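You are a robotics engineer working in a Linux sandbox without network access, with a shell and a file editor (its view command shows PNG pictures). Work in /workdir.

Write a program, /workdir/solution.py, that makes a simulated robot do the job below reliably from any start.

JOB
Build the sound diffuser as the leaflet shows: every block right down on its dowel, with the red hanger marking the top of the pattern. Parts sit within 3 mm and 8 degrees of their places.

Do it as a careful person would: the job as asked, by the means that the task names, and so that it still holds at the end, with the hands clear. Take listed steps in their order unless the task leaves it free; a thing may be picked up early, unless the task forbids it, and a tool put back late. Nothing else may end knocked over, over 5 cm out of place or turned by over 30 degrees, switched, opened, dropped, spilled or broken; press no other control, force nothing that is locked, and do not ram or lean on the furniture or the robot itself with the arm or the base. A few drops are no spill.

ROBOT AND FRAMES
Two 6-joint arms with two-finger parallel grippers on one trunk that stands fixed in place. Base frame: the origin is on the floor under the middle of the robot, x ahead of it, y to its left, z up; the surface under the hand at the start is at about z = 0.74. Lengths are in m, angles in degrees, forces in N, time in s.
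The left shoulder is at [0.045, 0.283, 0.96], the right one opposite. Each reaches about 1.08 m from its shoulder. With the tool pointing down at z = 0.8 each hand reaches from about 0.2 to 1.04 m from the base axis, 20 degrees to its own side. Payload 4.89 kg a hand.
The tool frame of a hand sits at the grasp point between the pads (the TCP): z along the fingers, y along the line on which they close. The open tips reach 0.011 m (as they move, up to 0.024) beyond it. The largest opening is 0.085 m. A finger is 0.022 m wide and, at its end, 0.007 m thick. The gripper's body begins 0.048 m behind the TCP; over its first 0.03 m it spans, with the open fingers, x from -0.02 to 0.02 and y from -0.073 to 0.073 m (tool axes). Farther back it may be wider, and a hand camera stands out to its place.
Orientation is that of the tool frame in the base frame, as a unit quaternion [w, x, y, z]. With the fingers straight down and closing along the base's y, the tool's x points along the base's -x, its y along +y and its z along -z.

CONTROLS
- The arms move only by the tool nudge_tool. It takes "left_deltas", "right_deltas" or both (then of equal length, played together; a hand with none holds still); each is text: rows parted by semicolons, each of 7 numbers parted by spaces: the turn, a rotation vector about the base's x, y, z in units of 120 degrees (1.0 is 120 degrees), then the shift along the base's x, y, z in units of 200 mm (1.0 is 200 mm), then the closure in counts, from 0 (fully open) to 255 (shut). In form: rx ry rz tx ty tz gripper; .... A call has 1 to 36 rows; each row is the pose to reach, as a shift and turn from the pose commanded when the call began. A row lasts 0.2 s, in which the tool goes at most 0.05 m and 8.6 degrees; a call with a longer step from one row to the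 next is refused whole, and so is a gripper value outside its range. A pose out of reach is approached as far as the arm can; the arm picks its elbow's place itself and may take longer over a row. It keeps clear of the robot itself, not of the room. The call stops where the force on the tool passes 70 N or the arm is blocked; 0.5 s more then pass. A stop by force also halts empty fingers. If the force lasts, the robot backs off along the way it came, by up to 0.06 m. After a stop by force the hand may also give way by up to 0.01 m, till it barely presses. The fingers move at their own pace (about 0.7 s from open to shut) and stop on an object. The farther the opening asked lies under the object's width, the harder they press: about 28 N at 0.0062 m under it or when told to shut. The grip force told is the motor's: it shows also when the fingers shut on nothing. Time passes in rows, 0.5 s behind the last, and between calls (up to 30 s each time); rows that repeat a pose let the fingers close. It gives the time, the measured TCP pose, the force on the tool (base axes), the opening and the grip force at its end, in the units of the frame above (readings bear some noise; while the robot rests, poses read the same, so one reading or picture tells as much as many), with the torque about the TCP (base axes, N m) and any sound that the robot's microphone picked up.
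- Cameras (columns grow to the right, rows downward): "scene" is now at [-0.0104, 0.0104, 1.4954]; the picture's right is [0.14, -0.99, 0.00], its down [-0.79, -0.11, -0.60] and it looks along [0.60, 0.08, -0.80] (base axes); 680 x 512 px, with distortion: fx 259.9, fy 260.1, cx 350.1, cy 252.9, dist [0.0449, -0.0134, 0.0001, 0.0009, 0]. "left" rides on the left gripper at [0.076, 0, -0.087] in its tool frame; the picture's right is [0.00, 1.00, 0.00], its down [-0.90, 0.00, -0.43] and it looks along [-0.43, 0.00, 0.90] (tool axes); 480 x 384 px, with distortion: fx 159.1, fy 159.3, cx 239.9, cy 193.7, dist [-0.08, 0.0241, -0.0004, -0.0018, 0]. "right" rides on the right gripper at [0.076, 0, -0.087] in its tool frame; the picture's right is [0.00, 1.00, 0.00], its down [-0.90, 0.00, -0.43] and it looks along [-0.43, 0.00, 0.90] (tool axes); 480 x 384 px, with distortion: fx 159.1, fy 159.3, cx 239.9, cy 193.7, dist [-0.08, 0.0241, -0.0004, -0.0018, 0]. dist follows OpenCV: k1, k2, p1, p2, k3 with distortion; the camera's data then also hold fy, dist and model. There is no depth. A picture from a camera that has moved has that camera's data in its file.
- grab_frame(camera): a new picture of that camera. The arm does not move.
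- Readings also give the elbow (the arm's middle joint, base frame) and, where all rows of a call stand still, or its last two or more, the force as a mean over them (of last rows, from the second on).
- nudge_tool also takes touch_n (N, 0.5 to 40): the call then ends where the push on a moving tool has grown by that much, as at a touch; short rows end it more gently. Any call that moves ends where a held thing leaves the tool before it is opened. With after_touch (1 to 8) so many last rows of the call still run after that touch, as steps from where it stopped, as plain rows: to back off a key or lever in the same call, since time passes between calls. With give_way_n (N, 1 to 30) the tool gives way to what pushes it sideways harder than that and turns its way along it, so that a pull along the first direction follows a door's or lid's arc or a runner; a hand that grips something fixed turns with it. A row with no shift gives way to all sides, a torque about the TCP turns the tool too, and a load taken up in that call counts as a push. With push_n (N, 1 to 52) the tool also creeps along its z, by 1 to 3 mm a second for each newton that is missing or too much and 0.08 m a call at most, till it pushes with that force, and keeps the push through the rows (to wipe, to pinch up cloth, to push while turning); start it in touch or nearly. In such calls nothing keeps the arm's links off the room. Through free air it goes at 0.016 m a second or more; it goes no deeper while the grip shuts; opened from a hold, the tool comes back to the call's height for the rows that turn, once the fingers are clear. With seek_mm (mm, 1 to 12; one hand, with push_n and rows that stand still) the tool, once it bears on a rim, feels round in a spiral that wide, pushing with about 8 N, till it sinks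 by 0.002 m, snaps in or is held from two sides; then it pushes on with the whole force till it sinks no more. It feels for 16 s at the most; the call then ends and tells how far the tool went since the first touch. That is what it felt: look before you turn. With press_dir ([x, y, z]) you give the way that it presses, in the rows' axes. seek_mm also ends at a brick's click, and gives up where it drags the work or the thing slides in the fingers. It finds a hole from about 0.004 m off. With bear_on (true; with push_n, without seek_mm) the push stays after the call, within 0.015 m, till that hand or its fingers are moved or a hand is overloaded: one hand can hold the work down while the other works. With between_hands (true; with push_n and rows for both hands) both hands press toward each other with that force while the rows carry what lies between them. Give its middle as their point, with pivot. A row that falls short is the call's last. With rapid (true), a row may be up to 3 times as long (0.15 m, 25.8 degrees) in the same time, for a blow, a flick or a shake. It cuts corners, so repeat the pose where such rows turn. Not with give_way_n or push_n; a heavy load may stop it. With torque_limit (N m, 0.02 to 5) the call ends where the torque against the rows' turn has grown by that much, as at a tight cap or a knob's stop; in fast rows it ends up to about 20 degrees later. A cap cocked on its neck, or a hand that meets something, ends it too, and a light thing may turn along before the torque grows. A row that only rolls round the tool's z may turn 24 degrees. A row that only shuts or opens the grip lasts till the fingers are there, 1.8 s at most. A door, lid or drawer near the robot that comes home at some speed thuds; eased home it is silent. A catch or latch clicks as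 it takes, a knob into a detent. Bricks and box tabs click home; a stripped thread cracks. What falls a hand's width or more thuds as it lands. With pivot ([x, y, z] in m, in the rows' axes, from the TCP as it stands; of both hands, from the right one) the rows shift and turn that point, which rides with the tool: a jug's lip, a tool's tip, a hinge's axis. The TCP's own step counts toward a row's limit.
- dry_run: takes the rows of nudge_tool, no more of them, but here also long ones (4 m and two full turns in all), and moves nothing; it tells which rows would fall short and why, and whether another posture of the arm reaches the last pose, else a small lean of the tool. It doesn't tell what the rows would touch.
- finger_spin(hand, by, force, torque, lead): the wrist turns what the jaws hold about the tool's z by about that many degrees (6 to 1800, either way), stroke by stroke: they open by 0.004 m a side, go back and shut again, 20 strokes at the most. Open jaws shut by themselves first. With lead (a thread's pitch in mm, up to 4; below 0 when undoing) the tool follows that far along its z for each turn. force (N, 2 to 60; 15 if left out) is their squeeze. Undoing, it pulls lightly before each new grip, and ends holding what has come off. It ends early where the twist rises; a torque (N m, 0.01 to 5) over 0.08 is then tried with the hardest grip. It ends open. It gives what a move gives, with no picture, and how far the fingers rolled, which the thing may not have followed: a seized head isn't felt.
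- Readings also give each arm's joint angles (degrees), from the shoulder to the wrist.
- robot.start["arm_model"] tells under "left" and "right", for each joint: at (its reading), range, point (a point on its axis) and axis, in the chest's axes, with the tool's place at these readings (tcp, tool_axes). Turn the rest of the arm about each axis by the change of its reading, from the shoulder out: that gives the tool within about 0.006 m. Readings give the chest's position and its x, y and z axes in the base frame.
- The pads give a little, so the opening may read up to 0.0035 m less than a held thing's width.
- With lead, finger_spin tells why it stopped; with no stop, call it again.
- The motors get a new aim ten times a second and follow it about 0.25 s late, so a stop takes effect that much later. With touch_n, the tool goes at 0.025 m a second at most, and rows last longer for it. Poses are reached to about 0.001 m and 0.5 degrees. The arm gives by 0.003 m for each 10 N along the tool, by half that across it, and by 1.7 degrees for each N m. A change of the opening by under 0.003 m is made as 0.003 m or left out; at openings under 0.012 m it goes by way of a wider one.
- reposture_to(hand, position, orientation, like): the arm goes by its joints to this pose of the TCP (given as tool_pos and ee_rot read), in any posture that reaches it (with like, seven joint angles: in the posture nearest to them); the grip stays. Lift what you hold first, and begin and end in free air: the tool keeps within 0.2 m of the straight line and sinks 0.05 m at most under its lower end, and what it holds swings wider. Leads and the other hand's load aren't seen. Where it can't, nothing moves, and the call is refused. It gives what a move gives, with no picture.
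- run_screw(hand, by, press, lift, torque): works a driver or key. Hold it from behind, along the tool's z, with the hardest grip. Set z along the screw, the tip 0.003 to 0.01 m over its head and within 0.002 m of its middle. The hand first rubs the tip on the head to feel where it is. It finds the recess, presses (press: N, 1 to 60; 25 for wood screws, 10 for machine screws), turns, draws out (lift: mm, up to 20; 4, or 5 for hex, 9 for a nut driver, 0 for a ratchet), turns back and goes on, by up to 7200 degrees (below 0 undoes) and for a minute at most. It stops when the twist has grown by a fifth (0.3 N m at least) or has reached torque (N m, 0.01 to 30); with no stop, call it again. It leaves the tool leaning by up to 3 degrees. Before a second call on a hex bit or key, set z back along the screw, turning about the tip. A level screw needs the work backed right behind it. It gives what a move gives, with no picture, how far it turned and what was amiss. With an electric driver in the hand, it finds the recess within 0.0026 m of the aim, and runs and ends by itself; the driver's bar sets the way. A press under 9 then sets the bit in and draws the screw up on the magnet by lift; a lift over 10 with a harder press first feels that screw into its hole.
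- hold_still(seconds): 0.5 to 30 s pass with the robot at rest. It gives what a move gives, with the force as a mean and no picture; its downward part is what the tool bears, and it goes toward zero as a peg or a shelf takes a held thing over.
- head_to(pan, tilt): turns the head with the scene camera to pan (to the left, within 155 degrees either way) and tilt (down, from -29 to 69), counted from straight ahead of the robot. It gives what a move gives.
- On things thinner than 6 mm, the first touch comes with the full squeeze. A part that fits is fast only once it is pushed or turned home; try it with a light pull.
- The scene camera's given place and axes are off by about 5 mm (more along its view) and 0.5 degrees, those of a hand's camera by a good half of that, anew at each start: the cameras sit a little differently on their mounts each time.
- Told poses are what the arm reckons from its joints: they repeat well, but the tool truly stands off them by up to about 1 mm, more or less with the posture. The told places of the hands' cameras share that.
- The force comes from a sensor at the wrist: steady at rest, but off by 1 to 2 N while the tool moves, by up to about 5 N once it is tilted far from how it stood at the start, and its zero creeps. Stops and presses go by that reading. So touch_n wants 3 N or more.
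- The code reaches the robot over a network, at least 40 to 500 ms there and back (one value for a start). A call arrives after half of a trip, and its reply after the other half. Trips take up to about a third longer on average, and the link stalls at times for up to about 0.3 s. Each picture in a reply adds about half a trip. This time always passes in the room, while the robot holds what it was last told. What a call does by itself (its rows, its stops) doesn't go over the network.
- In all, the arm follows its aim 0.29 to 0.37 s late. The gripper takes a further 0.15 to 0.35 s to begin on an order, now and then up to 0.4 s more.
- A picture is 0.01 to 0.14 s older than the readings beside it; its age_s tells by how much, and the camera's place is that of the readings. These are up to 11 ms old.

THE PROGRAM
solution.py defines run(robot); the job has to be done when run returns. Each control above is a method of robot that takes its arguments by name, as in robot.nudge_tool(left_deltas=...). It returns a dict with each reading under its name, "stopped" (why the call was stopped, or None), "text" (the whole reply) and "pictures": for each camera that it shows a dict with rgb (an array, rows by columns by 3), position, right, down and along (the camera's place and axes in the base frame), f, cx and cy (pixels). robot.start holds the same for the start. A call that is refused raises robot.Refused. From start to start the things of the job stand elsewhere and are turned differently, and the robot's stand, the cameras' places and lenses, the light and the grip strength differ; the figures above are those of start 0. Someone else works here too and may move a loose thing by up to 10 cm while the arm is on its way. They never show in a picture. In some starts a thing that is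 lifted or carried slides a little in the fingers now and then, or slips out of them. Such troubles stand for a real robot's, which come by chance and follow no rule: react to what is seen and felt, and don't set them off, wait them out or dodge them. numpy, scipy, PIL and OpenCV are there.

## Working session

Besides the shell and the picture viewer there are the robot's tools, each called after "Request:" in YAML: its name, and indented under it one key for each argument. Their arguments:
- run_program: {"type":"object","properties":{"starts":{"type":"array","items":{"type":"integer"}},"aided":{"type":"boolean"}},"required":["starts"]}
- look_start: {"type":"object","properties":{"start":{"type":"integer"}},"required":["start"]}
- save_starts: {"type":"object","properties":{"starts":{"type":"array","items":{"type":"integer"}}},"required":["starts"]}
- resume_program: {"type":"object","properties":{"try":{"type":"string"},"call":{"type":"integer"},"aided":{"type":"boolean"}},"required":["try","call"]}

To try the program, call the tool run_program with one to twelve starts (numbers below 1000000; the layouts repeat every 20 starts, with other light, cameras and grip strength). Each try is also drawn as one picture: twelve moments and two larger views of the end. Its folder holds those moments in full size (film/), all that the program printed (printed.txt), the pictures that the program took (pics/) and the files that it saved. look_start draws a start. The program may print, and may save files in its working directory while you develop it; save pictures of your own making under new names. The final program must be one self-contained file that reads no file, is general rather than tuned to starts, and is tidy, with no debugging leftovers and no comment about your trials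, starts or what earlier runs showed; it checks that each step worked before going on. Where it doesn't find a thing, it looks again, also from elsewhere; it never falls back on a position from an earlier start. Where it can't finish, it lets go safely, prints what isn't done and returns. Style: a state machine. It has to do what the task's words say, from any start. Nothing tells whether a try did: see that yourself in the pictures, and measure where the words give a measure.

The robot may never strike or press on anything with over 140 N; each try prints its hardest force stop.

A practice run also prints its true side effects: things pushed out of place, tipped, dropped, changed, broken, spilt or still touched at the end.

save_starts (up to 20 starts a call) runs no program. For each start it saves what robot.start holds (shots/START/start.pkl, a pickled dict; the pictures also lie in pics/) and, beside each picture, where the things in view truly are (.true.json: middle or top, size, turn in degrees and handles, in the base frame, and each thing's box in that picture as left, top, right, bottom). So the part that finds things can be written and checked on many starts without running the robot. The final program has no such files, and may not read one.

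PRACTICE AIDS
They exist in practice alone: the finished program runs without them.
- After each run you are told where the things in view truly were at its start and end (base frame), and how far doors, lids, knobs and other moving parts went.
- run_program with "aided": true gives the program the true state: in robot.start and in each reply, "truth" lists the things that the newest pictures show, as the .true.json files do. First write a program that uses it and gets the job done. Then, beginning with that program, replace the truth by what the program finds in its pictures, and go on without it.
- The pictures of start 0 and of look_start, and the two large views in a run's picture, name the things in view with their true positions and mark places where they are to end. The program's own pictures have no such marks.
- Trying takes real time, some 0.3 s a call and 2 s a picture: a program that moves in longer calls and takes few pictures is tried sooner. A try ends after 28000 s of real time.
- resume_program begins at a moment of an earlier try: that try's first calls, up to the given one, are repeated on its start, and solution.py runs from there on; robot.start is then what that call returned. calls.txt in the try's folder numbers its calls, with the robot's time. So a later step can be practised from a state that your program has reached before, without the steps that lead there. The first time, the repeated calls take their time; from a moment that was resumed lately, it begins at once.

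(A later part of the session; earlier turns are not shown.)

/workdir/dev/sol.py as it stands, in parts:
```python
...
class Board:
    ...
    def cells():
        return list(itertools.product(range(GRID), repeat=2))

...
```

Request:
run_program:
  starts: [72,60,61,62,63,64,65,66,67,88,69,70]

```text
start 72: the program ran to its end; ended at 597 s after 240 calls; force stops 0; side effects: none; picture: runs/017_start72/film.png
truly, at the start (base frame, m): diffuser board middle [0.587, 0.022, 0.756], turned -43.0 degrees; diffuser block middle [0.369, 0.05, 0.752], turned -67.0 degrees; diffuser block middle [0.602, -0.178, 0.752], turned -2.0 degrees; diffuser block middle [0.477, -0.144, 0.752], turned -85.0 degrees; diffuser block middle [0.265, 0.053, 0.752], turned 121.0 degrees; diffuser block middle [0.559, -0.237, 0.765], turned -24.0 degrees; diffuser block middle [0.357, 0.138, 0.765], turned 63.0 degrees; diffuser block middle [0.701, -0.184, 0.765], turned 126.0 degrees; diffuser block middle [0.438, 0.157, 0.765], turned -18.0 degrees; diffuser block middle [0.429, -0.061, 0.777], turned 151.0 degrees; diffuser block middle [0.687, -0.085, 0.777], turned -29.0 degrees; diffuser block middle [0.792, -0.227, 0.777], turned 99.0 degrees; diffuser block middle [0.499, 0.315, 0.777], turned -18.0 degrees; diffuser block middle [0.481, 0.11, 0.79], turned -45.0 degrees; diffuser block middle [0.537, 0.233, 0.79], turned -124.0 degrees; diffuser block middle [0.779, -0.038, 0.79], turned -14.0 degrees
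truly, at the end (base frame, m): diffuser board middle [0.587, 0.022, 0.756], turned -43.0 degrees; diffuser block middle [0.52, 0.038, 0.772], turned -133.0 degrees; diffuser block middle [0.579, -0.073, 0.772], turned 47.0 degrees; diffuser block middle [0.604, 0.069, 0.772], turned -43.0 degrees; diffuser block middle [0.606, 0.013, 0.772], turned 137.0 degrees; diffuser block middle [0.579, -0.016, 0.785], turned -43.0 degrees; diffuser block middle [0.662, 0.015, 0.785], turned 47.0 degrees; diffuser block middle [0.577, 0.04, 0.785], turned 137.0 degrees; diffuser block middle [0.493, 0.01, 0.785], turned -43.0 degrees; diffuser block middle [0.549, 0.011, 0.797], turned 137.0 degrees; diffuser block middle [0.551, -0.045, 0.797], turned -43.0 degrees; diffuser block middle [0.575, 0.097, 0.797], turned 137.0 degrees; diffuser block middle [0.635, -0.014, 0.797], turned -43.0 degrees; diffuser block middle [0.633, 0.042, 0.81], turned -43.0 degrees; diffuser block middle [0.547, 0.068, 0.81], turned -133.0 degrees; diffuser block middle [0.607, -0.044, 0.81], turned -44.0 degrees
Done: all blocks are on their dowels.

start 60: the program ran to its end; ended at 676 s after 257 calls; force stops 0; side effects: none; picture: runs/017_start60/film.png
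truly, at the start (base frame, m): diffuser board middle [0.631, 0.07, 0.756], turned -47.0 degrees; diffuser block middle [0.354, 0.096, 0.752], turned -179.0 degrees; diffuser block middle [0.724, -0.252, 0.752], turned 57.0 degrees; diffuser block middle [0.568, -0.143, 0.752], turned 162.0 degrees; diffuser block middle [0.284, 0.14, 0.752], turned 45.0 degrees; diffuser block middle [0.636, -0.207, 0.765], turned -77.0 degrees; diffuser block middle [0.42, 0.13, 0.765], turned 156.0 degrees; diffuser block middle [0.798, -0.142, 0.765], turned -42.0 degrees; diffuser block middle [0.429, 0.269, 0.765], turned -127.0 degrees; diffuser block middle [0.457, -0.011, 0.777], turned -37.0 degrees; diffuser block middle [0.691, -0.09, 0.777], turned -127.0 degrees; diffuser block middle [0.82, -0.05, 0.777], turned -51.0 degrees; diffuser block middle [0.575, 0.22, 0.777], turned -56.0 degrees; diffuser block middle [0.5, 0.19, 0.79], turned -46.0 degrees; diffuser block middle [0.521, 0.263, 0.79], turned -99.0 degrees; diffuser block middle [0.761, 0.005, 0.79], turned -112.0 degrees
truly, at the end (base frame, m): diffuser board middle [0.631, 0.07, 0.756], turned -47.0 degrees; diffuser block middle [0.617, -0.024, 0.772], turned 133.0 degrees; diffuser block middle [0.565, 0.091, 0.772], turned 133.0 degrees; diffuser block middle [0.649, 0.059, 0.772], turned 132.0 degrees; diffuser block middle [0.651, 0.116, 0.772], turned 43.0 degrees; diffuser block middle [0.705, 0.058, 0.785], turned 133.0 degrees; diffuser block middle [0.622, 0.089, 0.785], turned 133.0 degrees; diffuser block middle [0.619, 0.032, 0.785], turned -47.0 degrees; diffuser block middle [0.535, 0.064, 0.785], turned -138.0 degrees; diffuser block middle [0.624, 0.145, 0.797], turned -47.0 degrees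; diffuser block middle [0.676, 0.03, 0.797], turned -137.0 degrees; diffuser block middle [0.592, 0.062, 0.797], turned -47.0 degrees; diffuser block middle [0.59, 0.005, 0.797], turned -47.0 degrees; diffuser block middle [0.678, 0.087, 0.81], turned -47.0 degrees; diffuser block middle [0.594, 0.118, 0.81], turned -138.0 degrees; diffuser block middle [0.647, 0.003, 0.81], turned -137.0 degrees
Done: all blocks are on their dowels.

start 61: the program ran to its end; ended at 512 s after 238 calls; force stops 0; side effects: none; picture: runs/017_start61/film.png
truly, at the start (base frame, m): diffuser board middle [0.648, -0.039, 0.756], turned -49.0 degrees; diffuser block middle [0.409, -0.066, 0.752], turned 48.0 degrees; diffuser block middle [0.741, -0.364, 0.752], turned -159.0 degrees; diffuser block middle [0.543, -0.244, 0.752], turned -46.0 degrees; diffuser block middle [0.304, 0.013, 0.752], turned 162.0 degrees; diffuser block middle [0.641, -0.263, 0.765], turned -120.0 degrees; diffuser block middle [0.427, 0.017, 0.765], turned -158.0 degrees; diffuser block middle [0.829, -0.264, 0.765], turned -66.0 degrees; diffuser block middle [0.436, 0.119, 0.765], turned 11.0 degrees; diffuser block middle [0.497, -0.154, 0.777], turned 14.0 degrees; diffuser block middle [0.747, -0.141, 0.777], turned -43.0 degrees; diffuser block middle [0.923, -0.25, 0.777], turned -128.0 degrees; diffuser block middle [0.508, 0.171, 0.777], turned 140.0 degrees; diffuser block middle [0.531, 0.046, 0.79], turned -18.0 degrees; diffuser block middle [0.599, 0.13, 0.79], turned -63.0 degrees; diffuser block middle [0.803, -0.097, 0.79], turned -67.0 degrees
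truly, at the end (base frame, m): diffuser board middle [0.648, -0.039, 0.756], turned -49.0 degrees; diffuser block middle [0.67, 0.007, 0.772], turned 41.0 degrees; diffuser block middle [0.666, -0.05, 0.772], turned -139.0 degrees; diffuser block middle [0.631, -0.133, 0.772], turned -49.0 degrees; diffuser block middle [0.582, -0.016, 0.772], turned -139.0 degrees; diffuser block middle [0.552, -0.042, 0.785], turned -139.0 degrees; diffuser block middle [0.722, -0.054, 0.785], turned -139.0 degrees; diffuser block middle [0.639, -0.02, 0.785], turned -49.0 degrees; diffuser block middle [0.635, -0.076, 0.785], turned -49.0 degrees; diffuser block middle [0.643, 0.036, 0.797], turned 41.0 degrees; diffuser block middle [0.691, -0.08, 0.797], turned -49.0 degrees; diffuser block middle [0.609, -0.046, 0.797], turned -139.0 degrees; diffuser block middle [0.605, -0.102, 0.797], turned 131.0 degrees; diffuser block middle [0.661, -0.106, 0.81], turned -49.0 degrees; diffuser block middle [0.696, -0.024, 0.81], turned -49.0 degrees; diffuser block middle [0.613, 0.01, 0.81], turned -49.0 degrees
Done: all blocks are on their dowels.

start 62: the program ran to its end; ended at 516 s after 244 calls; force stops 0; side effects: none; picture: runs/017_start62/film.png
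truly, at the start (base frame, m): diffuser board middle [0.692, -0.001, 0.756], turned -45.0 degrees; diffuser block middle [0.511, -0.022, 0.752], turned -50.0 degrees; diffuser block middle [0.764, -0.314, 0.752], turned -177.0 degrees; diffuser block middle [0.572, -0.201, 0.752], turned 137.0 degrees; diffuser block middle [0.358, -0.006, 0.752], turned 34.0 degrees; diffuser block middle [0.662, -0.243, 0.765], turned -149.0 degrees; diffuser block middle [0.408, 0.053, 0.765], turned -96.0 degrees; diffuser block middle [0.814, -0.261, 0.765], turned 55.0 degrees; diffuser block middle [0.514, 0.073, 0.765], turned -158.0 degrees; diffuser block middle [0.495, -0.117, 0.777], turned 120.0 degrees; diffuser block middle [0.79, -0.141, 0.777], turned -47.0 degrees; diffuser block middle [0.837, -0.179, 0.777], turned -43.0 degrees; diffuser block middle [0.588, 0.262, 0.777], turned -170.0 degrees; diffuser block middle [0.582, 0.118, 0.79], turned -148.0 degrees; diffuser block middle [0.62, 0.174, 0.79], turned 20.0 degrees; diffuser block middle [0.851, -0.032, 0.79], turned 98.0 degrees
truly, at the end (base frame, m): diffuser board middle [0.692, -0.001, 0.756], turned -45.0 degrees; diffuser block middle [0.711, -0.011, 0.772], turned -45.0 degrees; diffuser block middle [0.683, -0.095, 0.772], turned -135.0 degrees; diffuser block middle [0.626, 0.018, 0.772], turned 135.0 degrees; diffuser block middle [0.711, 0.046, 0.772], turned 45.0 degrees; diffuser block middle [0.683, 0.018, 0.785], turned -135.0 degrees; diffuser block middle [0.683, -0.039, 0.785], turned -135.0 degrees; diffuser block middle [0.598, -0.01, 0.785], turned 45.0 degrees; diffuser block middle [0.768, -0.011, 0.785], turned -135.0 degrees; diffuser block middle [0.682, 0.074, 0.797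], turned 135.0 degrees; diffuser block middle [0.654, -0.01, 0.797], turned -45.0 degrees; diffuser block middle [0.739, -0.039, 0.797], turned -45.0 degrees; diffuser block middle [0.655, -0.067, 0.797], turned 135.0 degrees; diffuser block middle [0.739, 0.018, 0.81], turned -135.0 degrees; diffuser block middle [0.711, -0.067, 0.81], turned 45.0 degrees; diffuser block middle [0.655, 0.046, 0.81], turned 136.0 degrees
Done: all blocks are on their dowels.

start 63: the program ran to its end; ended at 584 s after 236 calls; force stops 0; side effects: none; picture: runs/017_start63/film.png
truly, at the start (base frame, m): diffuser board middle [0.765, -0.005, 0.756], turned -41.0 degrees; diffuser block middle [0.518, -0.062, 0.752], turned 21.0 degrees; diffuser block middle [0.766, -0.309, 0.752], turned -25.0 degrees; diffuser block middle [0.911, -0.163, 0.752], turned -50.0 degrees; diffuser block middle [0.534, 0.105, 0.752], turned -77.0 degrees; diffuser block middle [0.653, -0.194, 0.765], turned -5.0 degrees; diffuser block middle [0.498, 0.042, 0.765], turned 124.0 degrees; diffuser block middle [0.881, -0.29, 0.765], turned 135.0 degrees; diffuser block middle [0.59, 0.169, 0.765], turned -168.0 degrees; diffuser block middle [0.573, 0.012, 0.777], turned -157.0 degrees; diffuser block middle [0.836, -0.14, 0.777], turned -77.0 degrees; diffuser block middle [0.93, -0.237, 0.777], turned -66.0 degrees; diffuser block middle [0.644, 0.223, 0.777], turned -141.0 degrees; diffuser block middle [0.652, 0.085, 0.79], turned -51.0 degrees; diffuser block middle [0.699, 0.187, 0.79], turned -64.0 degrees; diffuser block middle [0.915, -0.074, 0.79], turned 36.0 degrees
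truly, at the end (base frame, m): diffuser board middle [0.765, -0.005, 0.756], turned -41.0 degrees; diffuser block middle [0.781, 0.043, 0.772], turned 49.0 degrees; diffuser block middle [0.784, -0.014, 0.772], turned -42.0 degrees; diffuser block middle [0.761, -0.1, 0.772], turned -42.0 degrees; diffuser block middle [0.698, 0.009, 0.772], turned -132.0 degrees; diffuser block middle [0.841, -0.011, 0.785], turned 48.0 degrees; diffuser block middle [0.758, -0.044, 0.785], turned 138.0 degrees; diffuser block middle [0.671, -0.021, 0.785], turned 139.0 degrees; diffuser block middle [0.754, 0.013, 0.785], turned 139.0 degrees; diffuser block middle [0.814, -0.041, 0.797], turned -132.0 degrees; diffuser block middle [0.751, 0.069, 0.797], turned -41.0 degrees; diffuser block middle [0.731, -0.074, 0.797], turned -41.0 degrees; diffuser block middle [0.728, -0.017, 0.797], turned -131.0 degrees; diffuser block middle [0.811, 0.016, 0.81], turned 48.0 degrees; diffuser block middle [0.724, 0.039, 0.81], turned -42.0 degrees; diffuser block middle [0.788, -0.07, 0.81], turned 48.0 degrees
Done: all blocks are on their dowels.

start 64: the program ran to its end; ended at 503 s after 243 calls; force stops 0; side effects: none; picture: runs/017_start64/film.png
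truly, at the start (base frame, m): diffuser board middle [0.647, 0.014, 0.756], turned -47.0 degrees; diffuser block middle [0.49, -0.055, 0.752], turned 170.0 degrees; diffuser block middle [0.713, -0.253, 0.752], turned -41.0 degrees; diffuser block middle [0.596, -0.18, 0.752], turned -20.0 degrees; diffuser block middle [0.35, 0.012, 0.752], turned 29.0 degrees; diffuser block middle [0.606, -0.273, 0.765], turned 155.0 degrees; diffuser block middle [0.389, 0.108, 0.765], turned -75.0 degrees; diffuser block middle [0.758, -0.324, 0.765], turned -83.0 degrees; diffuser block middle [0.429, 0.159, 0.765], turned -54.0 degrees; diffuser block middle [0.437, 0.054, 0.777], turned -72.0 degrees; diffuser block middle [0.739, -0.142, 0.777], turned -27.0 degrees; diffuser block middle [0.861, -0.205, 0.777], turned -170.0 degrees; diffuser block middle [0.471, 0.205, 0.777], turned 57.0 degrees; diffuser block middle [0.476, 0.106, 0.79], turned -49.0 degrees; diffuser block middle [0.572, 0.15, 0.79], turned -137.0 degrees; diffuser block middle [0.807, -0.04, 0.79], turned 85.0 degrees
truly, at the end (base frame, m): diffuser board middle [0.648, 0.014, 0.756], turned -47.0 degrees; diffuser block middle [0.666, 0.003, 0.772], turned 132.0 degrees; diffuser block middle [0.582, 0.035, 0.772], turned -48.0 degrees; diffuser block middle [0.635, -0.08, 0.772], turned -47.0 degrees; diffuser block middle [0.668, 0.06, 0.772], turned 42.0 degrees; diffuser block middle [0.638, 0.033, 0.785], turned -138.0 degrees; diffuser block middle [0.636, -0.024, 0.785], turned -138.0 degrees; diffuser block middle [0.722, 0.001, 0.785], turned -47.0 degrees; diffuser block middle [0.552, 0.007, 0.785], turned -48.0 degrees; diffuser block middle [0.607, -0.051, 0.797], turned -47.0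 degrees; diffuser block middle [0.609, 0.006, 0.797], turned -48.0 degrees; diffuser block middle [0.64, 0.089, 0.797], turned -137.0 degrees; diffuser block middle [0.693, -0.026, 0.797], turned 43.0 degrees; diffuser block middle [0.695, 0.031, 0.81], turned -47.0 degrees; diffuser block middle [0.611, 0.062, 0.81], turned -137.0 degrees; diffuser block middle [0.664, -0.053, 0.81], turned 43.0 degrees
Done: all blocks are on their dowels.

start 65: the program ran to its end; ended at 562 s after 235 calls; force stops 0; side effects: none; picture: runs/017_start65/film.png
truly, at the start (base frame, m): diffuser board middle [0.692, -0.001, 0.756], turned -45.0 degrees; diffuser block middle [0.512, -0.084, 0.752], turned -27.0 degrees; diffuser block middle [0.738, -0.31, 0.752], turned 128.0 degrees; diffuser block middle [0.755, -0.139, 0.752], turned 14.0 degrees; diffuser block middle [0.466, -0.018, 0.752], turned 2.0 degrees; diffuser block middle [0.671, -0.249, 0.765], turned -67.0 degrees; diffuser block middle [0.445, 0.117, 0.765], turned -120.0 degrees; diffuser block middle [0.9, -0.232, 0.765], turned -78.0 degrees; diffuser block middle [0.509, 0.163, 0.765], turned -45.0 degrees; diffuser block middle [0.52, 0.036, 0.777], turned -78.0 degrees; diffuser block middle [0.814, -0.096, 0.777], turned 60.0 degrees; diffuser block middle [0.826, -0.206, 0.777], turned -43.0 degrees; diffuser block middle [0.549, 0.207, 0.777], turned -136.0 degrees; diffuser block middle [0.589, 0.099, 0.79], turned 123.0 degrees; diffuser block middle [0.664, 0.156, 0.79], turned 136.0 degrees; diffuser block middle [0.9, -0.121, 0.79], turned -29.0 degrees
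truly, at the end (base frame, m): diffuser board middle [0.688, -0.005, 0.756], turned -46.0 degrees; diffuser block middle [0.706, -0.015, 0.772], turned -44.0 degrees; diffuser block middle [0.622, 0.015, 0.772], turned 135.0 degrees; diffuser block middle [0.677, -0.099, 0.772], turned 44.0 degrees; diffuser block middle [0.707, 0.042, 0.772], turned -45.0 degrees; diffuser block middle [0.593, -0.013, 0.785], turned -46.0 degrees; diffuser block middle [0.678, -0.043, 0.785], turned -135.0 degrees; diffuser block middle [0.679, 0.014, 0.785], turned -46.0 degrees; diffuser block middle [0.763, -0.015, 0.785], turned -46.0 degrees; diffuser block middle [0.734, -0.043, 0.797], turned -136.0 degrees; diffuser block middle [0.649, -0.071, 0.797], turned 45.0 degrees; diffuser block middle [0.65, -0.014, 0.797], turned -45.0 degrees; diffuser block middle [0.679, 0.071, 0.797], turned -136.0 degrees; diffuser block middle [0.735, 0.013, 0.81], turned 134.0 degrees; diffuser block middle [0.651, 0.043, 0.81], turned 134.0 degrees; diffuser block middle [0.706, -0.071, 0.81], turned -46.0 degrees
Done: all blocks are on their dowels.

start 66: the program ran to its end; ended at 612 s after 247 calls; force stops 0; side effects: none; picture: runs/017_start66/film.png
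truly, at the start (base frame, m): diffuser board middle [0.601, -0.069, 0.756], turned -48.0 degrees; diffuser block middle [0.39, 0.011, 0.752], turned -46.0 degrees; diffuser block middle [0.694, -0.397, 0.752], turned 109.0 degrees; diffuser block middle [0.689, -0.227, 0.752], turned 83.0 degrees; diffuser block middle [0.306, 0.043, 0.752], turned 117.0 degrees; diffuser block middle [0.641, -0.304, 0.765], turned -33.0 degrees; diffuser block middle [0.372, 0.117, 0.765], turned -32.0 degrees; diffuser block middle [0.74, -0.331, 0.765], turned -99.0 degrees; diffuser block middle [0.424, 0.179, 0.765], turned -80.0 degrees; diffuser block middle [0.451, -0.015, 0.777], turned -41.0 degrees; diffuser block middle [0.816, -0.193, 0.777], turned -162.0 degrees; diffuser block middle [0.772, -0.266, 0.777], turned 139.0 degrees; diffuser block middle [0.541, 0.164, 0.777], turned 33.0 degrees; diffuser block middle [0.484, 0.087, 0.79], turned -111.0 degrees; diffuser block middle [0.637, 0.143, 0.79], turned -41.0 degrees; diffuser block middle [0.812, -0.079, 0.79], turned -177.0 degrees
truly, at the end (base frame, m): diffuser board middle [0.6, -0.069, 0.756], turned -48.0 degrees; diffuser block middle [0.586, -0.163, 0.772], turned -48.0 degrees; diffuser block middle [0.619, -0.079, 0.772], turned 132.0 degrees; diffuser block middle [0.534, -0.047, 0.772], turned 132.0 degrees; diffuser block middle [0.621, -0.023, 0.772], turned 133.0 degrees; diffuser block middle [0.589, -0.107, 0.785], turned -48.0 degrees; diffuser block middle [0.675, -0.082, 0.785], turned -48.0 degrees; diffuser block middle [0.506, -0.074, 0.785], turned -48.0 degrees; diffuser block middle [0.591, -0.05, 0.785], turned -138.0 degrees; diffuser block middle [0.562, -0.077, 0.797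], turned -48.0 degrees; diffuser block middle [0.645, -0.109, 0.797], turned -137.0 degrees; diffuser block middle [0.559, -0.133, 0.797], turned 133.0 degrees; diffuser block middle [0.594, 0.006, 0.797], turned 43.0 degrees; diffuser block middle [0.616, -0.136, 0.81], turned -138.0 degrees; diffuser block middle [0.564, -0.021, 0.81], turned -48.0 degrees; diffuser block middle [0.648, -0.053, 0.81], turned -138.0 degrees
Done: all blocks are on their dowels.

start 67: the program ran to its end; ended at 510 s after 235 calls; force stops 0; side effects: none; picture: runs/017_start67/film.png
truly, at the start (base frame, m): diffuser board middle [0.674, -0.043, 0.756], turned -44.0 degrees; diffuser block middle [0.468, -0.077, 0.752], turned 123.0 degrees; diffuser block middle [0.638, -0.241, 0.752], turned -22.0 degrees; diffuser block middle [0.763, -0.159, 0.752], turned -16.0 degrees; diffuser block middle [0.376, 0.032, 0.752], turned 36.0 degrees; diffuser block middle [0.766, -0.247, 0.765], turned 138.0 degrees; diffuser block middle [0.454, 0.055, 0.765], turned -13.0 degrees; diffuser block middle [0.865, -0.287, 0.765], turned -11.0 degrees; diffuser block middle [0.533, 0.194, 0.765], turned -113.0 degrees; diffuser block middle [0.516, 0.013, 0.777], turned -128.0 degrees; diffuser block middle [0.824, -0.108, 0.777], turned 102.0 degrees; diffuser block middle [0.863, -0.173, 0.777], turned 19.0 degrees; diffuser block middle [0.587, 0.244, 0.777], turned 147.0 degrees; diffuser block middle [0.561, 0.11, 0.79], turned -45.0 degrees; diffuser block middle [0.622, 0.149, 0.79], turned 113.0 degrees; diffuser block middle [0.878, -0.053, 0.79], turned -31.0 degrees
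truly, at the end (base frame, m): diffuser board middle [0.674, -0.043, 0.756], turned -44.0 degrees; diffuser block middle [0.693, -0.052, 0.772], turned 136.0 degrees; diffuser block middle [0.608, -0.026, 0.772], turned -44.0 degrees; diffuser block middle [0.666, -0.137, 0.772], turned -44.0 degrees; diffuser block middle [0.692, 0.005, 0.772], turned 46.0 degrees; diffuser block middle [0.664, -0.025, 0.785], turned 136.0 degrees; diffuser block middle [0.665, -0.081, 0.785], turned -44.0 degrees; diffuser block middle [0.75, -0.051, 0.785], turned 46.0 degrees; diffuser block middle [0.58, -0.054, 0.785], turned -134.0 degrees; diffuser block middle [0.722, -0.08, 0.797], turned -134.0 degrees; diffuser block middle [0.636, -0.054, 0.797], turned 136.0 degrees; diffuser block middle [0.637, -0.11, 0.797], turned 46.0 degrees; diffuser block middle [0.663, 0.032, 0.797], turned 136.0 degrees; diffuser block middle [0.721, -0.023, 0.81], turned -44.0 degrees; diffuser block middle [0.635, 0.003, 0.81], turned 136.0 degrees; diffuser block middle [0.609, -0.082, 0.81], turned -44.0 degrees
Done: all blocks are on their dowels.

start 88: the program ran to its end; ended at 484 s after 243 calls; force stops 0; side effects: none; picture: runs/017_start88/film.png
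truly, at the start (base frame, m): diffuser board middle [0.644, 0.017, 0.756], turned -45.0 degrees; diffuser block middle [0.477, -0.063, 0.752], turned 6.0 degrees; diffuser block middle [0.727, -0.305, 0.752], turned -51.0 degrees; diffuser block middle [0.557, -0.115, 0.752], turned 111.0 degrees; diffuser block middle [0.368, 0.06, 0.752], turned 98.0 degrees; diffuser block middle [0.686, -0.247, 0.765], turned 163.0 degrees; diffuser block middle [0.396, 0.155, 0.765], turned 160.0 degrees; diffuser block middle [0.815, -0.146, 0.765], turned -71.0 degrees; diffuser block middle [0.52, 0.265, 0.765], turned 115.0 degrees; diffuser block middle [0.476, 0.087, 0.777], turned -151.0 degrees; diffuser block middle [0.763, -0.09, 0.777], turned 179.0 degrees; diffuser block middle [0.964, -0.148, 0.777], turned -15.0 degrees; diffuser block middle [0.6, 0.317, 0.777], turned 77.0 degrees; diffuser block middle [0.541, 0.125, 0.79], turned -72.0 degrees; diffuser block middle [0.602, 0.188, 0.79], turned -56.0 degrees; diffuser block middle [0.837, -0.067, 0.79], turned 64.0 degrees
truly, at the end (base frame, m): diffuser board middle [0.644, 0.017, 0.756], turned -45.0 degrees; diffuser block middle [0.663, 0.007, 0.772], turned 45.0 degrees; diffuser block middle [0.634, -0.078, 0.772], turned -45.0 degrees; diffuser block middle [0.663, 0.063, 0.772], turned 135.0 degrees; diffuser block middle [0.577, 0.036, 0.772], turned 44.0 degrees; diffuser block middle [0.634, 0.035, 0.785], turned -136.0 degrees; diffuser block middle [0.719, 0.006, 0.785], turned 135.0 degrees; diffuser block middle [0.549, 0.007, 0.785], turned -45.0 degrees; diffuser block middle [0.634, -0.021, 0.785], turned 134.0 degrees; diffuser block middle [0.635, 0.092, 0.797], turned -136.0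 degrees; diffuser block middle [0.691, -0.022, 0.797], turned -136.0 degrees; diffuser block middle [0.606, -0.049, 0.797], turned 44.0 degrees; diffuser block middle [0.606, 0.007, 0.797], turned 44.0 degrees; diffuser block middle [0.607, 0.064, 0.81], turned -45.0 degrees; diffuser block middle [0.691, 0.035, 0.81], turned -46.0 degrees; diffuser block middle [0.662, -0.05, 0.81], turned 44.0 degrees
Done: all blocks are on their dowels.

start 69: the program ran to its end; ended at 597 s after 283 calls; force stops 0; side effects: none; picture: runs/017_start69/film.png
truly, at the start (base frame, m): diffuser board middle [0.63, 0.009, 0.756], turned -42.0 degrees; diffuser block middle [0.359, -0.058, 0.752], turned 122.0 degrees; diffuser block middle [0.665, -0.361, 0.752], turned 154.0 degrees; diffuser block middle [0.627, -0.285, 0.752], turned -93.0 degrees; diffuser block middle [0.322, 0.036, 0.752], turned -36.0 degrees; diffuser block middle [0.584, -0.174, 0.765], turned -24.0 degrees; diffuser block middle [0.411, -0.015, 0.765], turned 52.0 degrees; diffuser block middle [0.733, -0.309, 0.765], turned 91.0 degrees; diffuser block middle [0.433, 0.163, 0.765], turned -55.0 degrees; diffuser block middle [0.503, -0.153, 0.777], turned 109.0 degrees; diffuser block middle [0.739, -0.112, 0.777], turned -67.0 degrees; diffuser block middle [0.797, -0.195, 0.777], turned -15.0 degrees; diffuser block middle [0.359, 0.143, 0.777], turned -16.0 degrees; diffuser block middle [0.5, 0.109, 0.79], turned -134.0 degrees; diffuser block middle [0.555, 0.148, 0.79], turned -124.0 degrees; diffuser block middle [0.8, -0.07, 0.79], turned -64.0 degrees
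truly, at the end (base frame, m): diffuser board middle [0.631, 0.009, 0.756], turned -42.0 degrees; diffuser block middle [0.646, 0.057, 0.772], turned 138.0 degrees; diffuser block middle [0.626, -0.086, 0.772], turned 138.0 degrees; diffuser block middle [0.649, 0.0, 0.772], turned -42.0 degrees; diffuser block middle [0.563, 0.024, 0.772], turned -42.0 degrees; diffuser block middle [0.62, 0.027, 0.785], turned -42.0 degrees; diffuser block middle [0.536, -0.006, 0.785], turned 138.0 degrees; diffuser block middle [0.706, 0.003, 0.785], turned 139.0 degrees; diffuser block middle [0.623, -0.03, 0.785], turned -42.0 degrees; diffuser block middle [0.617, 0.083, 0.797], turned 138.0 degrees; diffuser block middle [0.679, -0.026, 0.797], turned -41.0 degrees; diffuser block middle [0.593, -0.003, 0.797], turned 48.0 degrees; diffuser block middle [0.596, -0.059, 0.797], turned -42.0 degrees; diffuser block middle [0.676, 0.03, 0.81], turned -132.0 degrees; diffuser block middle [0.653, -0.056, 0.81], turned -132.0 degrees; diffuser block middle [0.59, 0.053, 0.81], turned -42.0 degrees
Done: all blocks are on their dowels.

start 70: the program ran to its end; ended at 551 s after 233 calls; force stops 0; side effects: none; picture: runs/017_start70/film.png
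truly, at the start (base frame, m): diffuser board middle [0.627, 0.027, 0.756], turned -43.0 degrees; diffuser block middle [0.37, -0.038, 0.752], turned -83.0 degrees; diffuser block middle [0.689, -0.303, 0.752], turned -157.0 degrees; diffuser block middle [0.602, -0.19, 0.752], turned 123.0 degrees; diffuser block middle [0.322, 0.034, 0.752], turned -12.0 degrees; diffuser block middle [0.566, -0.269, 0.765], turned 52.0 degrees; diffuser block middle [0.348, 0.107, 0.765], turned -42.0 degrees; diffuser block middle [0.752, -0.16, 0.765], turned 66.0 degrees; diffuser block middle [0.424, 0.161, 0.765], turned -41.0 degrees; diffuser block middle [0.521, -0.114, 0.777], turned 98.0 degrees; diffuser block middle [0.707, -0.086, 0.777], turned 46.0 degrees; diffuser block middle [0.78, -0.29, 0.777], turned -52.0 degrees; diffuser block middle [0.462, 0.209, 0.777], turned -53.0 degrees; diffuser block middle [0.433, 0.042, 0.79], turned -77.0 degrees; diffuser block middle [0.491, 0.107, 0.79], turned -23.0 degrees; diffuser block middle [0.785, -0.061, 0.79], turned -59.0 degrees
truly, at the end (base frame, m): diffuser board middle [0.627, 0.027, 0.756], turned -43.0 degrees; diffuser block middle [0.56, 0.043, 0.772], turned -43.0 degrees; diffuser block middle [0.646, 0.017, 0.772], turned -133.0 degrees; diffuser block middle [0.644, 0.074, 0.772], turned 137.0 degrees; diffuser block middle [0.621, -0.068, 0.772], turned -43.0 degrees; diffuser block middle [0.619, -0.011, 0.785], turned 47.0 degrees; diffuser block middle [0.703, 0.02, 0.785], turned -43.0 degrees; diffuser block middle [0.617, 0.045, 0.785], turned 47.0 degrees; diffuser block middle [0.533, 0.014, 0.785], turned -43.0 degrees; diffuser block middle [0.675, -0.009, 0.797], turned 137.0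 degrees; diffuser block middle [0.591, -0.041, 0.797], turned 47.0 degrees; diffuser block middle [0.589, 0.015, 0.797], turned -43.0 degrees; diffuser block middle [0.615, 0.102, 0.797], turned -43.0 degrees; diffuser block middle [0.648, -0.038, 0.81], turned -133.0 degrees; diffuser block middle [0.562, -0.013, 0.81], turned -43.0 degrees; diffuser block middle [0.673, 0.047, 0.81], turned -43.0 degrees
Done: all blocks are on their dowels.
```

```bash
cd /workdir/runs; ls 017_start72 017_start72/film; ls 017_start72/pics | tail -4; for d in 017_*; do echo "$d: $(cat $d/printed.txt | cut -c1-90 | tr '\n' '|')"; done
```

```text
017_start72:
calls.txt
film
film.png
pics
printed.txt
solution.py

017_start72/film:
00_0s.png
01_17s.png
02_49s.png
03_80s.png
04_112s.png
05_153s.png
06_186s.png
07_238s.png
08_303s.png
09_381s.png
10_476s.png
11_597s.png
278_right.json
278_right.png
280_right.json
280_right.png
017_start60: Done: all blocks are on their dowels.|
017_start61: Done: all blocks are on their dowels.|
017_start62: Done: all blocks are on their dowels.|
017_start63: Done: all blocks are on their dowels.|
017_start64: Done: all blocks are on their dowels.|
017_start65: Done: all blocks are on their dowels.|
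017_start66: Done: all blocks are on their dowels.|
017_start67: Done: all blocks are on their dowels.|
017_start69: Done: all blocks are on their dowels.|
017_start70: Done: all blocks are on their dowels.|
017_start72: Done: all blocks are on their dowels.|
017_start88: Done: all blocks are on their dowels.|
```

```bash
cd /workdir/dev; cat > meas.py <<'E'
import numpy as np,sys
PLAN=['bwno','nowb','wbon','onbw']; COL='wwwwoooobbbbnnn'
def meas(name,text):
    a=np.array(text.split(),float).reshape(-1,3); bx,by,yaw=a[0]; c,s=np.cos(np.radians(yaw)),np.sin(np.radians(yaw))
    R=np.array([[c,-s],[s,c]]); mid=np.array([bx,by])-R@[0,.014]; cells=set(); e=[]; t=[]; ok=True
    for (x,y,w),col in zip(a[1:],COL):
        l=(np.array([x,y])-mid)@R; cell=(round(1.5-l[1]/.04),round(l[0]/.04+1.5)); cells.add(cell)
        ok&=PLAN[cell[0]][cell[1]]==col; e.append(np.hypot(l[0]-(cell[1]-1.5)*.04,l[1]-(1.5-cell[0])*.04)); t.append(abs((w-yaw+45)%90-45))
    print(name,'colours ok',ok,'cells',len(cells),'max off %.1f mm, max turn %d deg'%(max(e)*1e3,max(t)))
for line in sys.stdin:
    if line.strip(): meas(*line.split(':'))
E
python3 meas.py <<'E'
72:.587 .022 -43 .52 .038 -133 .579 -.073 47 .604 .069 -43 .606 .013 137 .579 -.016 -43 .662 .015 47 .577 .04 137 .493 .01 -43 .549 .011 137 .551 -.045 -43 .575 .097 137 .635 -.014 -43 .633 .042 -43 .547 .068 -133 .607 -.044 -44
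60:.631 .07 -47 .617 -.024 133 .565 .091 133 .649 .059 132 .651 .116 43 .705 .058 133 .622 .089 133 .619 .032 -47 .535 .064 -138 .624 .145 -47 .676 .03 -137 .592 .062 -47 .59 .005 -47 .678 .087 -47 .594 .118 -138 .647 .003 -137
61:.648 -.039 -49 .67 .007 41 .666 -.05 -139 .631 -.133 -49 .582 -.016 -139 .552 -.042 -139 .722 -.054 -139 .639 -.02 -49 .635 -.076 -49 .643 .036 41 .691 -.08 -49 .609 -.046 -139 .605 -.102 131 .661 -.106 -49 .696 -.024 -49 .613 .01 -49
62:.692 -.001 -45 .711 -.011 -45 .683 -.095 -135 .626 .018 135 .711 .046 45 .683 .018 -135 .683 -.039 -135 .598 -.01 45 .768 -.011 -135 .682 .074 135 .654 -.01 -45 .739 -.039 -45 .655 -.067 135 .739 .018 -135 .711 -.067 45 .655 .046 136
63:.765 -.005 -41 .781 .043 49 .784 -.014 -42 .761 -.1 -42 .698 .009 -132 .841 -.011 48 .758 -.044 138 .671 -.021 139 .754 .013 139 .814 -.041 -132 .751 .069 -41 .731 -.074 -41 .728 -.017 -131 .811 .016 48 .724 .039 -42 .788 -.07 48
64:.648 .014 -47 .666 .003 132 .582 .035 -48 .635 -.08 -47 .668 .06 42 .638 .033 -138 .636 -.024 -138 .722 .001 -47 .552 .007 -48 .607 -.051 -47 .609 .006 -48 .64 .089 -137 .693 -.026 43 .695 .031 -47 .611 .062 -137 .664 -.053 43
65:.688 -.005 -46 .706 -.015 -44 .622 .015 135 .677 -.099 44 .707 .042 -45 .593 -.013 -46 .678 -.043 -135 .679 .014 -46 .763 -.015 -46 .734 -.043 -136 .649 -.071 45 .65 -.014 -45 .679 .071 -136 .735 .013 134 .651 .043 134 .706 -.071 -46
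66:.6 -.069 -48 .586 -.163 -48 .619 -.079 132 .534 -.047 132 .621 -.023 133 .589 -.107 -48 .675 -.082 -48 .506 -.074 -48 .591 -.05 -138 .562 -.077 -48 .645 -.109 -137 .559 -.133 133 .594 .006 43 .616 -.136 -138 .564 -.021 -48 .648 -.053 -138
67:.674 -.043 -44 .693 -.052 136 .608 -.026 -44 .666 -.137 -44 .692 .005 46 .664 -.025 136 .665 -.081 -44 .75 -.051 46 .58 -.054 -134 .722 -.08 -134 .636 -.054 136 .637 -.11 46 .663 .032 136 .721 -.023 -44 .635 .003 136 .609 -.082 -44
88:.644 .017 -45 .663 .007 45 .634 -.078 -45 .663 .063 135 .577 .036 44 .634 .035 -136 .719 .006 135 .549 .007 -45 .634 -.021 134 .635 .092 -136 .691 -.022 -136 .606 -.049 44 .606 .007 44 .607 .064 -45 .691 .035 -46 .662 -.05 44
69:.631 .009 -42 .646 .057 138 .626 -.086 138 .649 0 -42 .563 .024 -42 .62 .027 -42 .536 -.006 138 .706 .003 139 .623 -.03 -42 .617 .083 138 .679 -.026 -41 .593 -.003 48 .596 -.059 -42 .676 .03 -132 .653 -.056 -132 .59 .053 -42
70:.627 .027 -43 .56 .043 -43 .646 .017 -133 .644 .074 137 .621 -.068 -43 .619 -.011 47 .703 .02 -43 .617 .045 47 .533 .014 -43 .675 -.009 137 .591 -.041 47 .589 .015 -43 .615 .102 -43 .648 -.038 -133 .562 -.013 -43 .673 .047 -43
E
cat > ends.py <<'E'
import glob,cv2,numpy as np,sys,json
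ims=[]
for d in sorted(glob.glob(f'/workdir/runs/{sys.argv[1]}_*')):
    f=sorted(glob.glob(d+'/pics/*_right.png'))[-2]; im=cv2.imread(f)
    im=cv2.resize(im[10:290,90:390],(450,420),interpolation=cv2.INTER_CUBIC); cv2.putText(im,d.split('start')[1],(5,25),0,.8,(0,255,255),2); ims.append(im)
while len(ims)%4: ims.append(ims[0]*0)
cv2.imwrite('/workdir/pics/a.png',np.vstack([np.hstack(ims[i:i+4]) for i in range(0,len(ims),4)]))
E
python3 ends.py 017
```

```text
72 colours ok True cells 15 max off 1.4 mm, max turn 1 deg
60 colours ok True cells 15 max off 1.1 mm, max turn 1 deg
61 colours ok True cells 15 max off 1.0 mm, max turn 0 deg
62 colours ok True cells 15 max off 1.3 mm, max turn 1 deg
63 colours ok True cells 15 max off 1.5 mm, max turn 1 deg
64 colours ok True cells 15 max off 1.0 mm, max turn 1 deg
65 colours ok True cells 15 max off 1.2 mm, max turn 2 deg
66 colours ok True cells 15 max off 1.4 mm, max turn 1 deg
67 colours ok True cells 15 max off 1.1 mm, max turn 0 deg
88 colours ok True cells 15 max off 1.2 mm, max turn 1 deg
69 colours ok True cells 15 max off 1.0 mm, max turn 1 deg
70 colours ok True cells 15 max off 0.8 mm, max turn 0 deg
```

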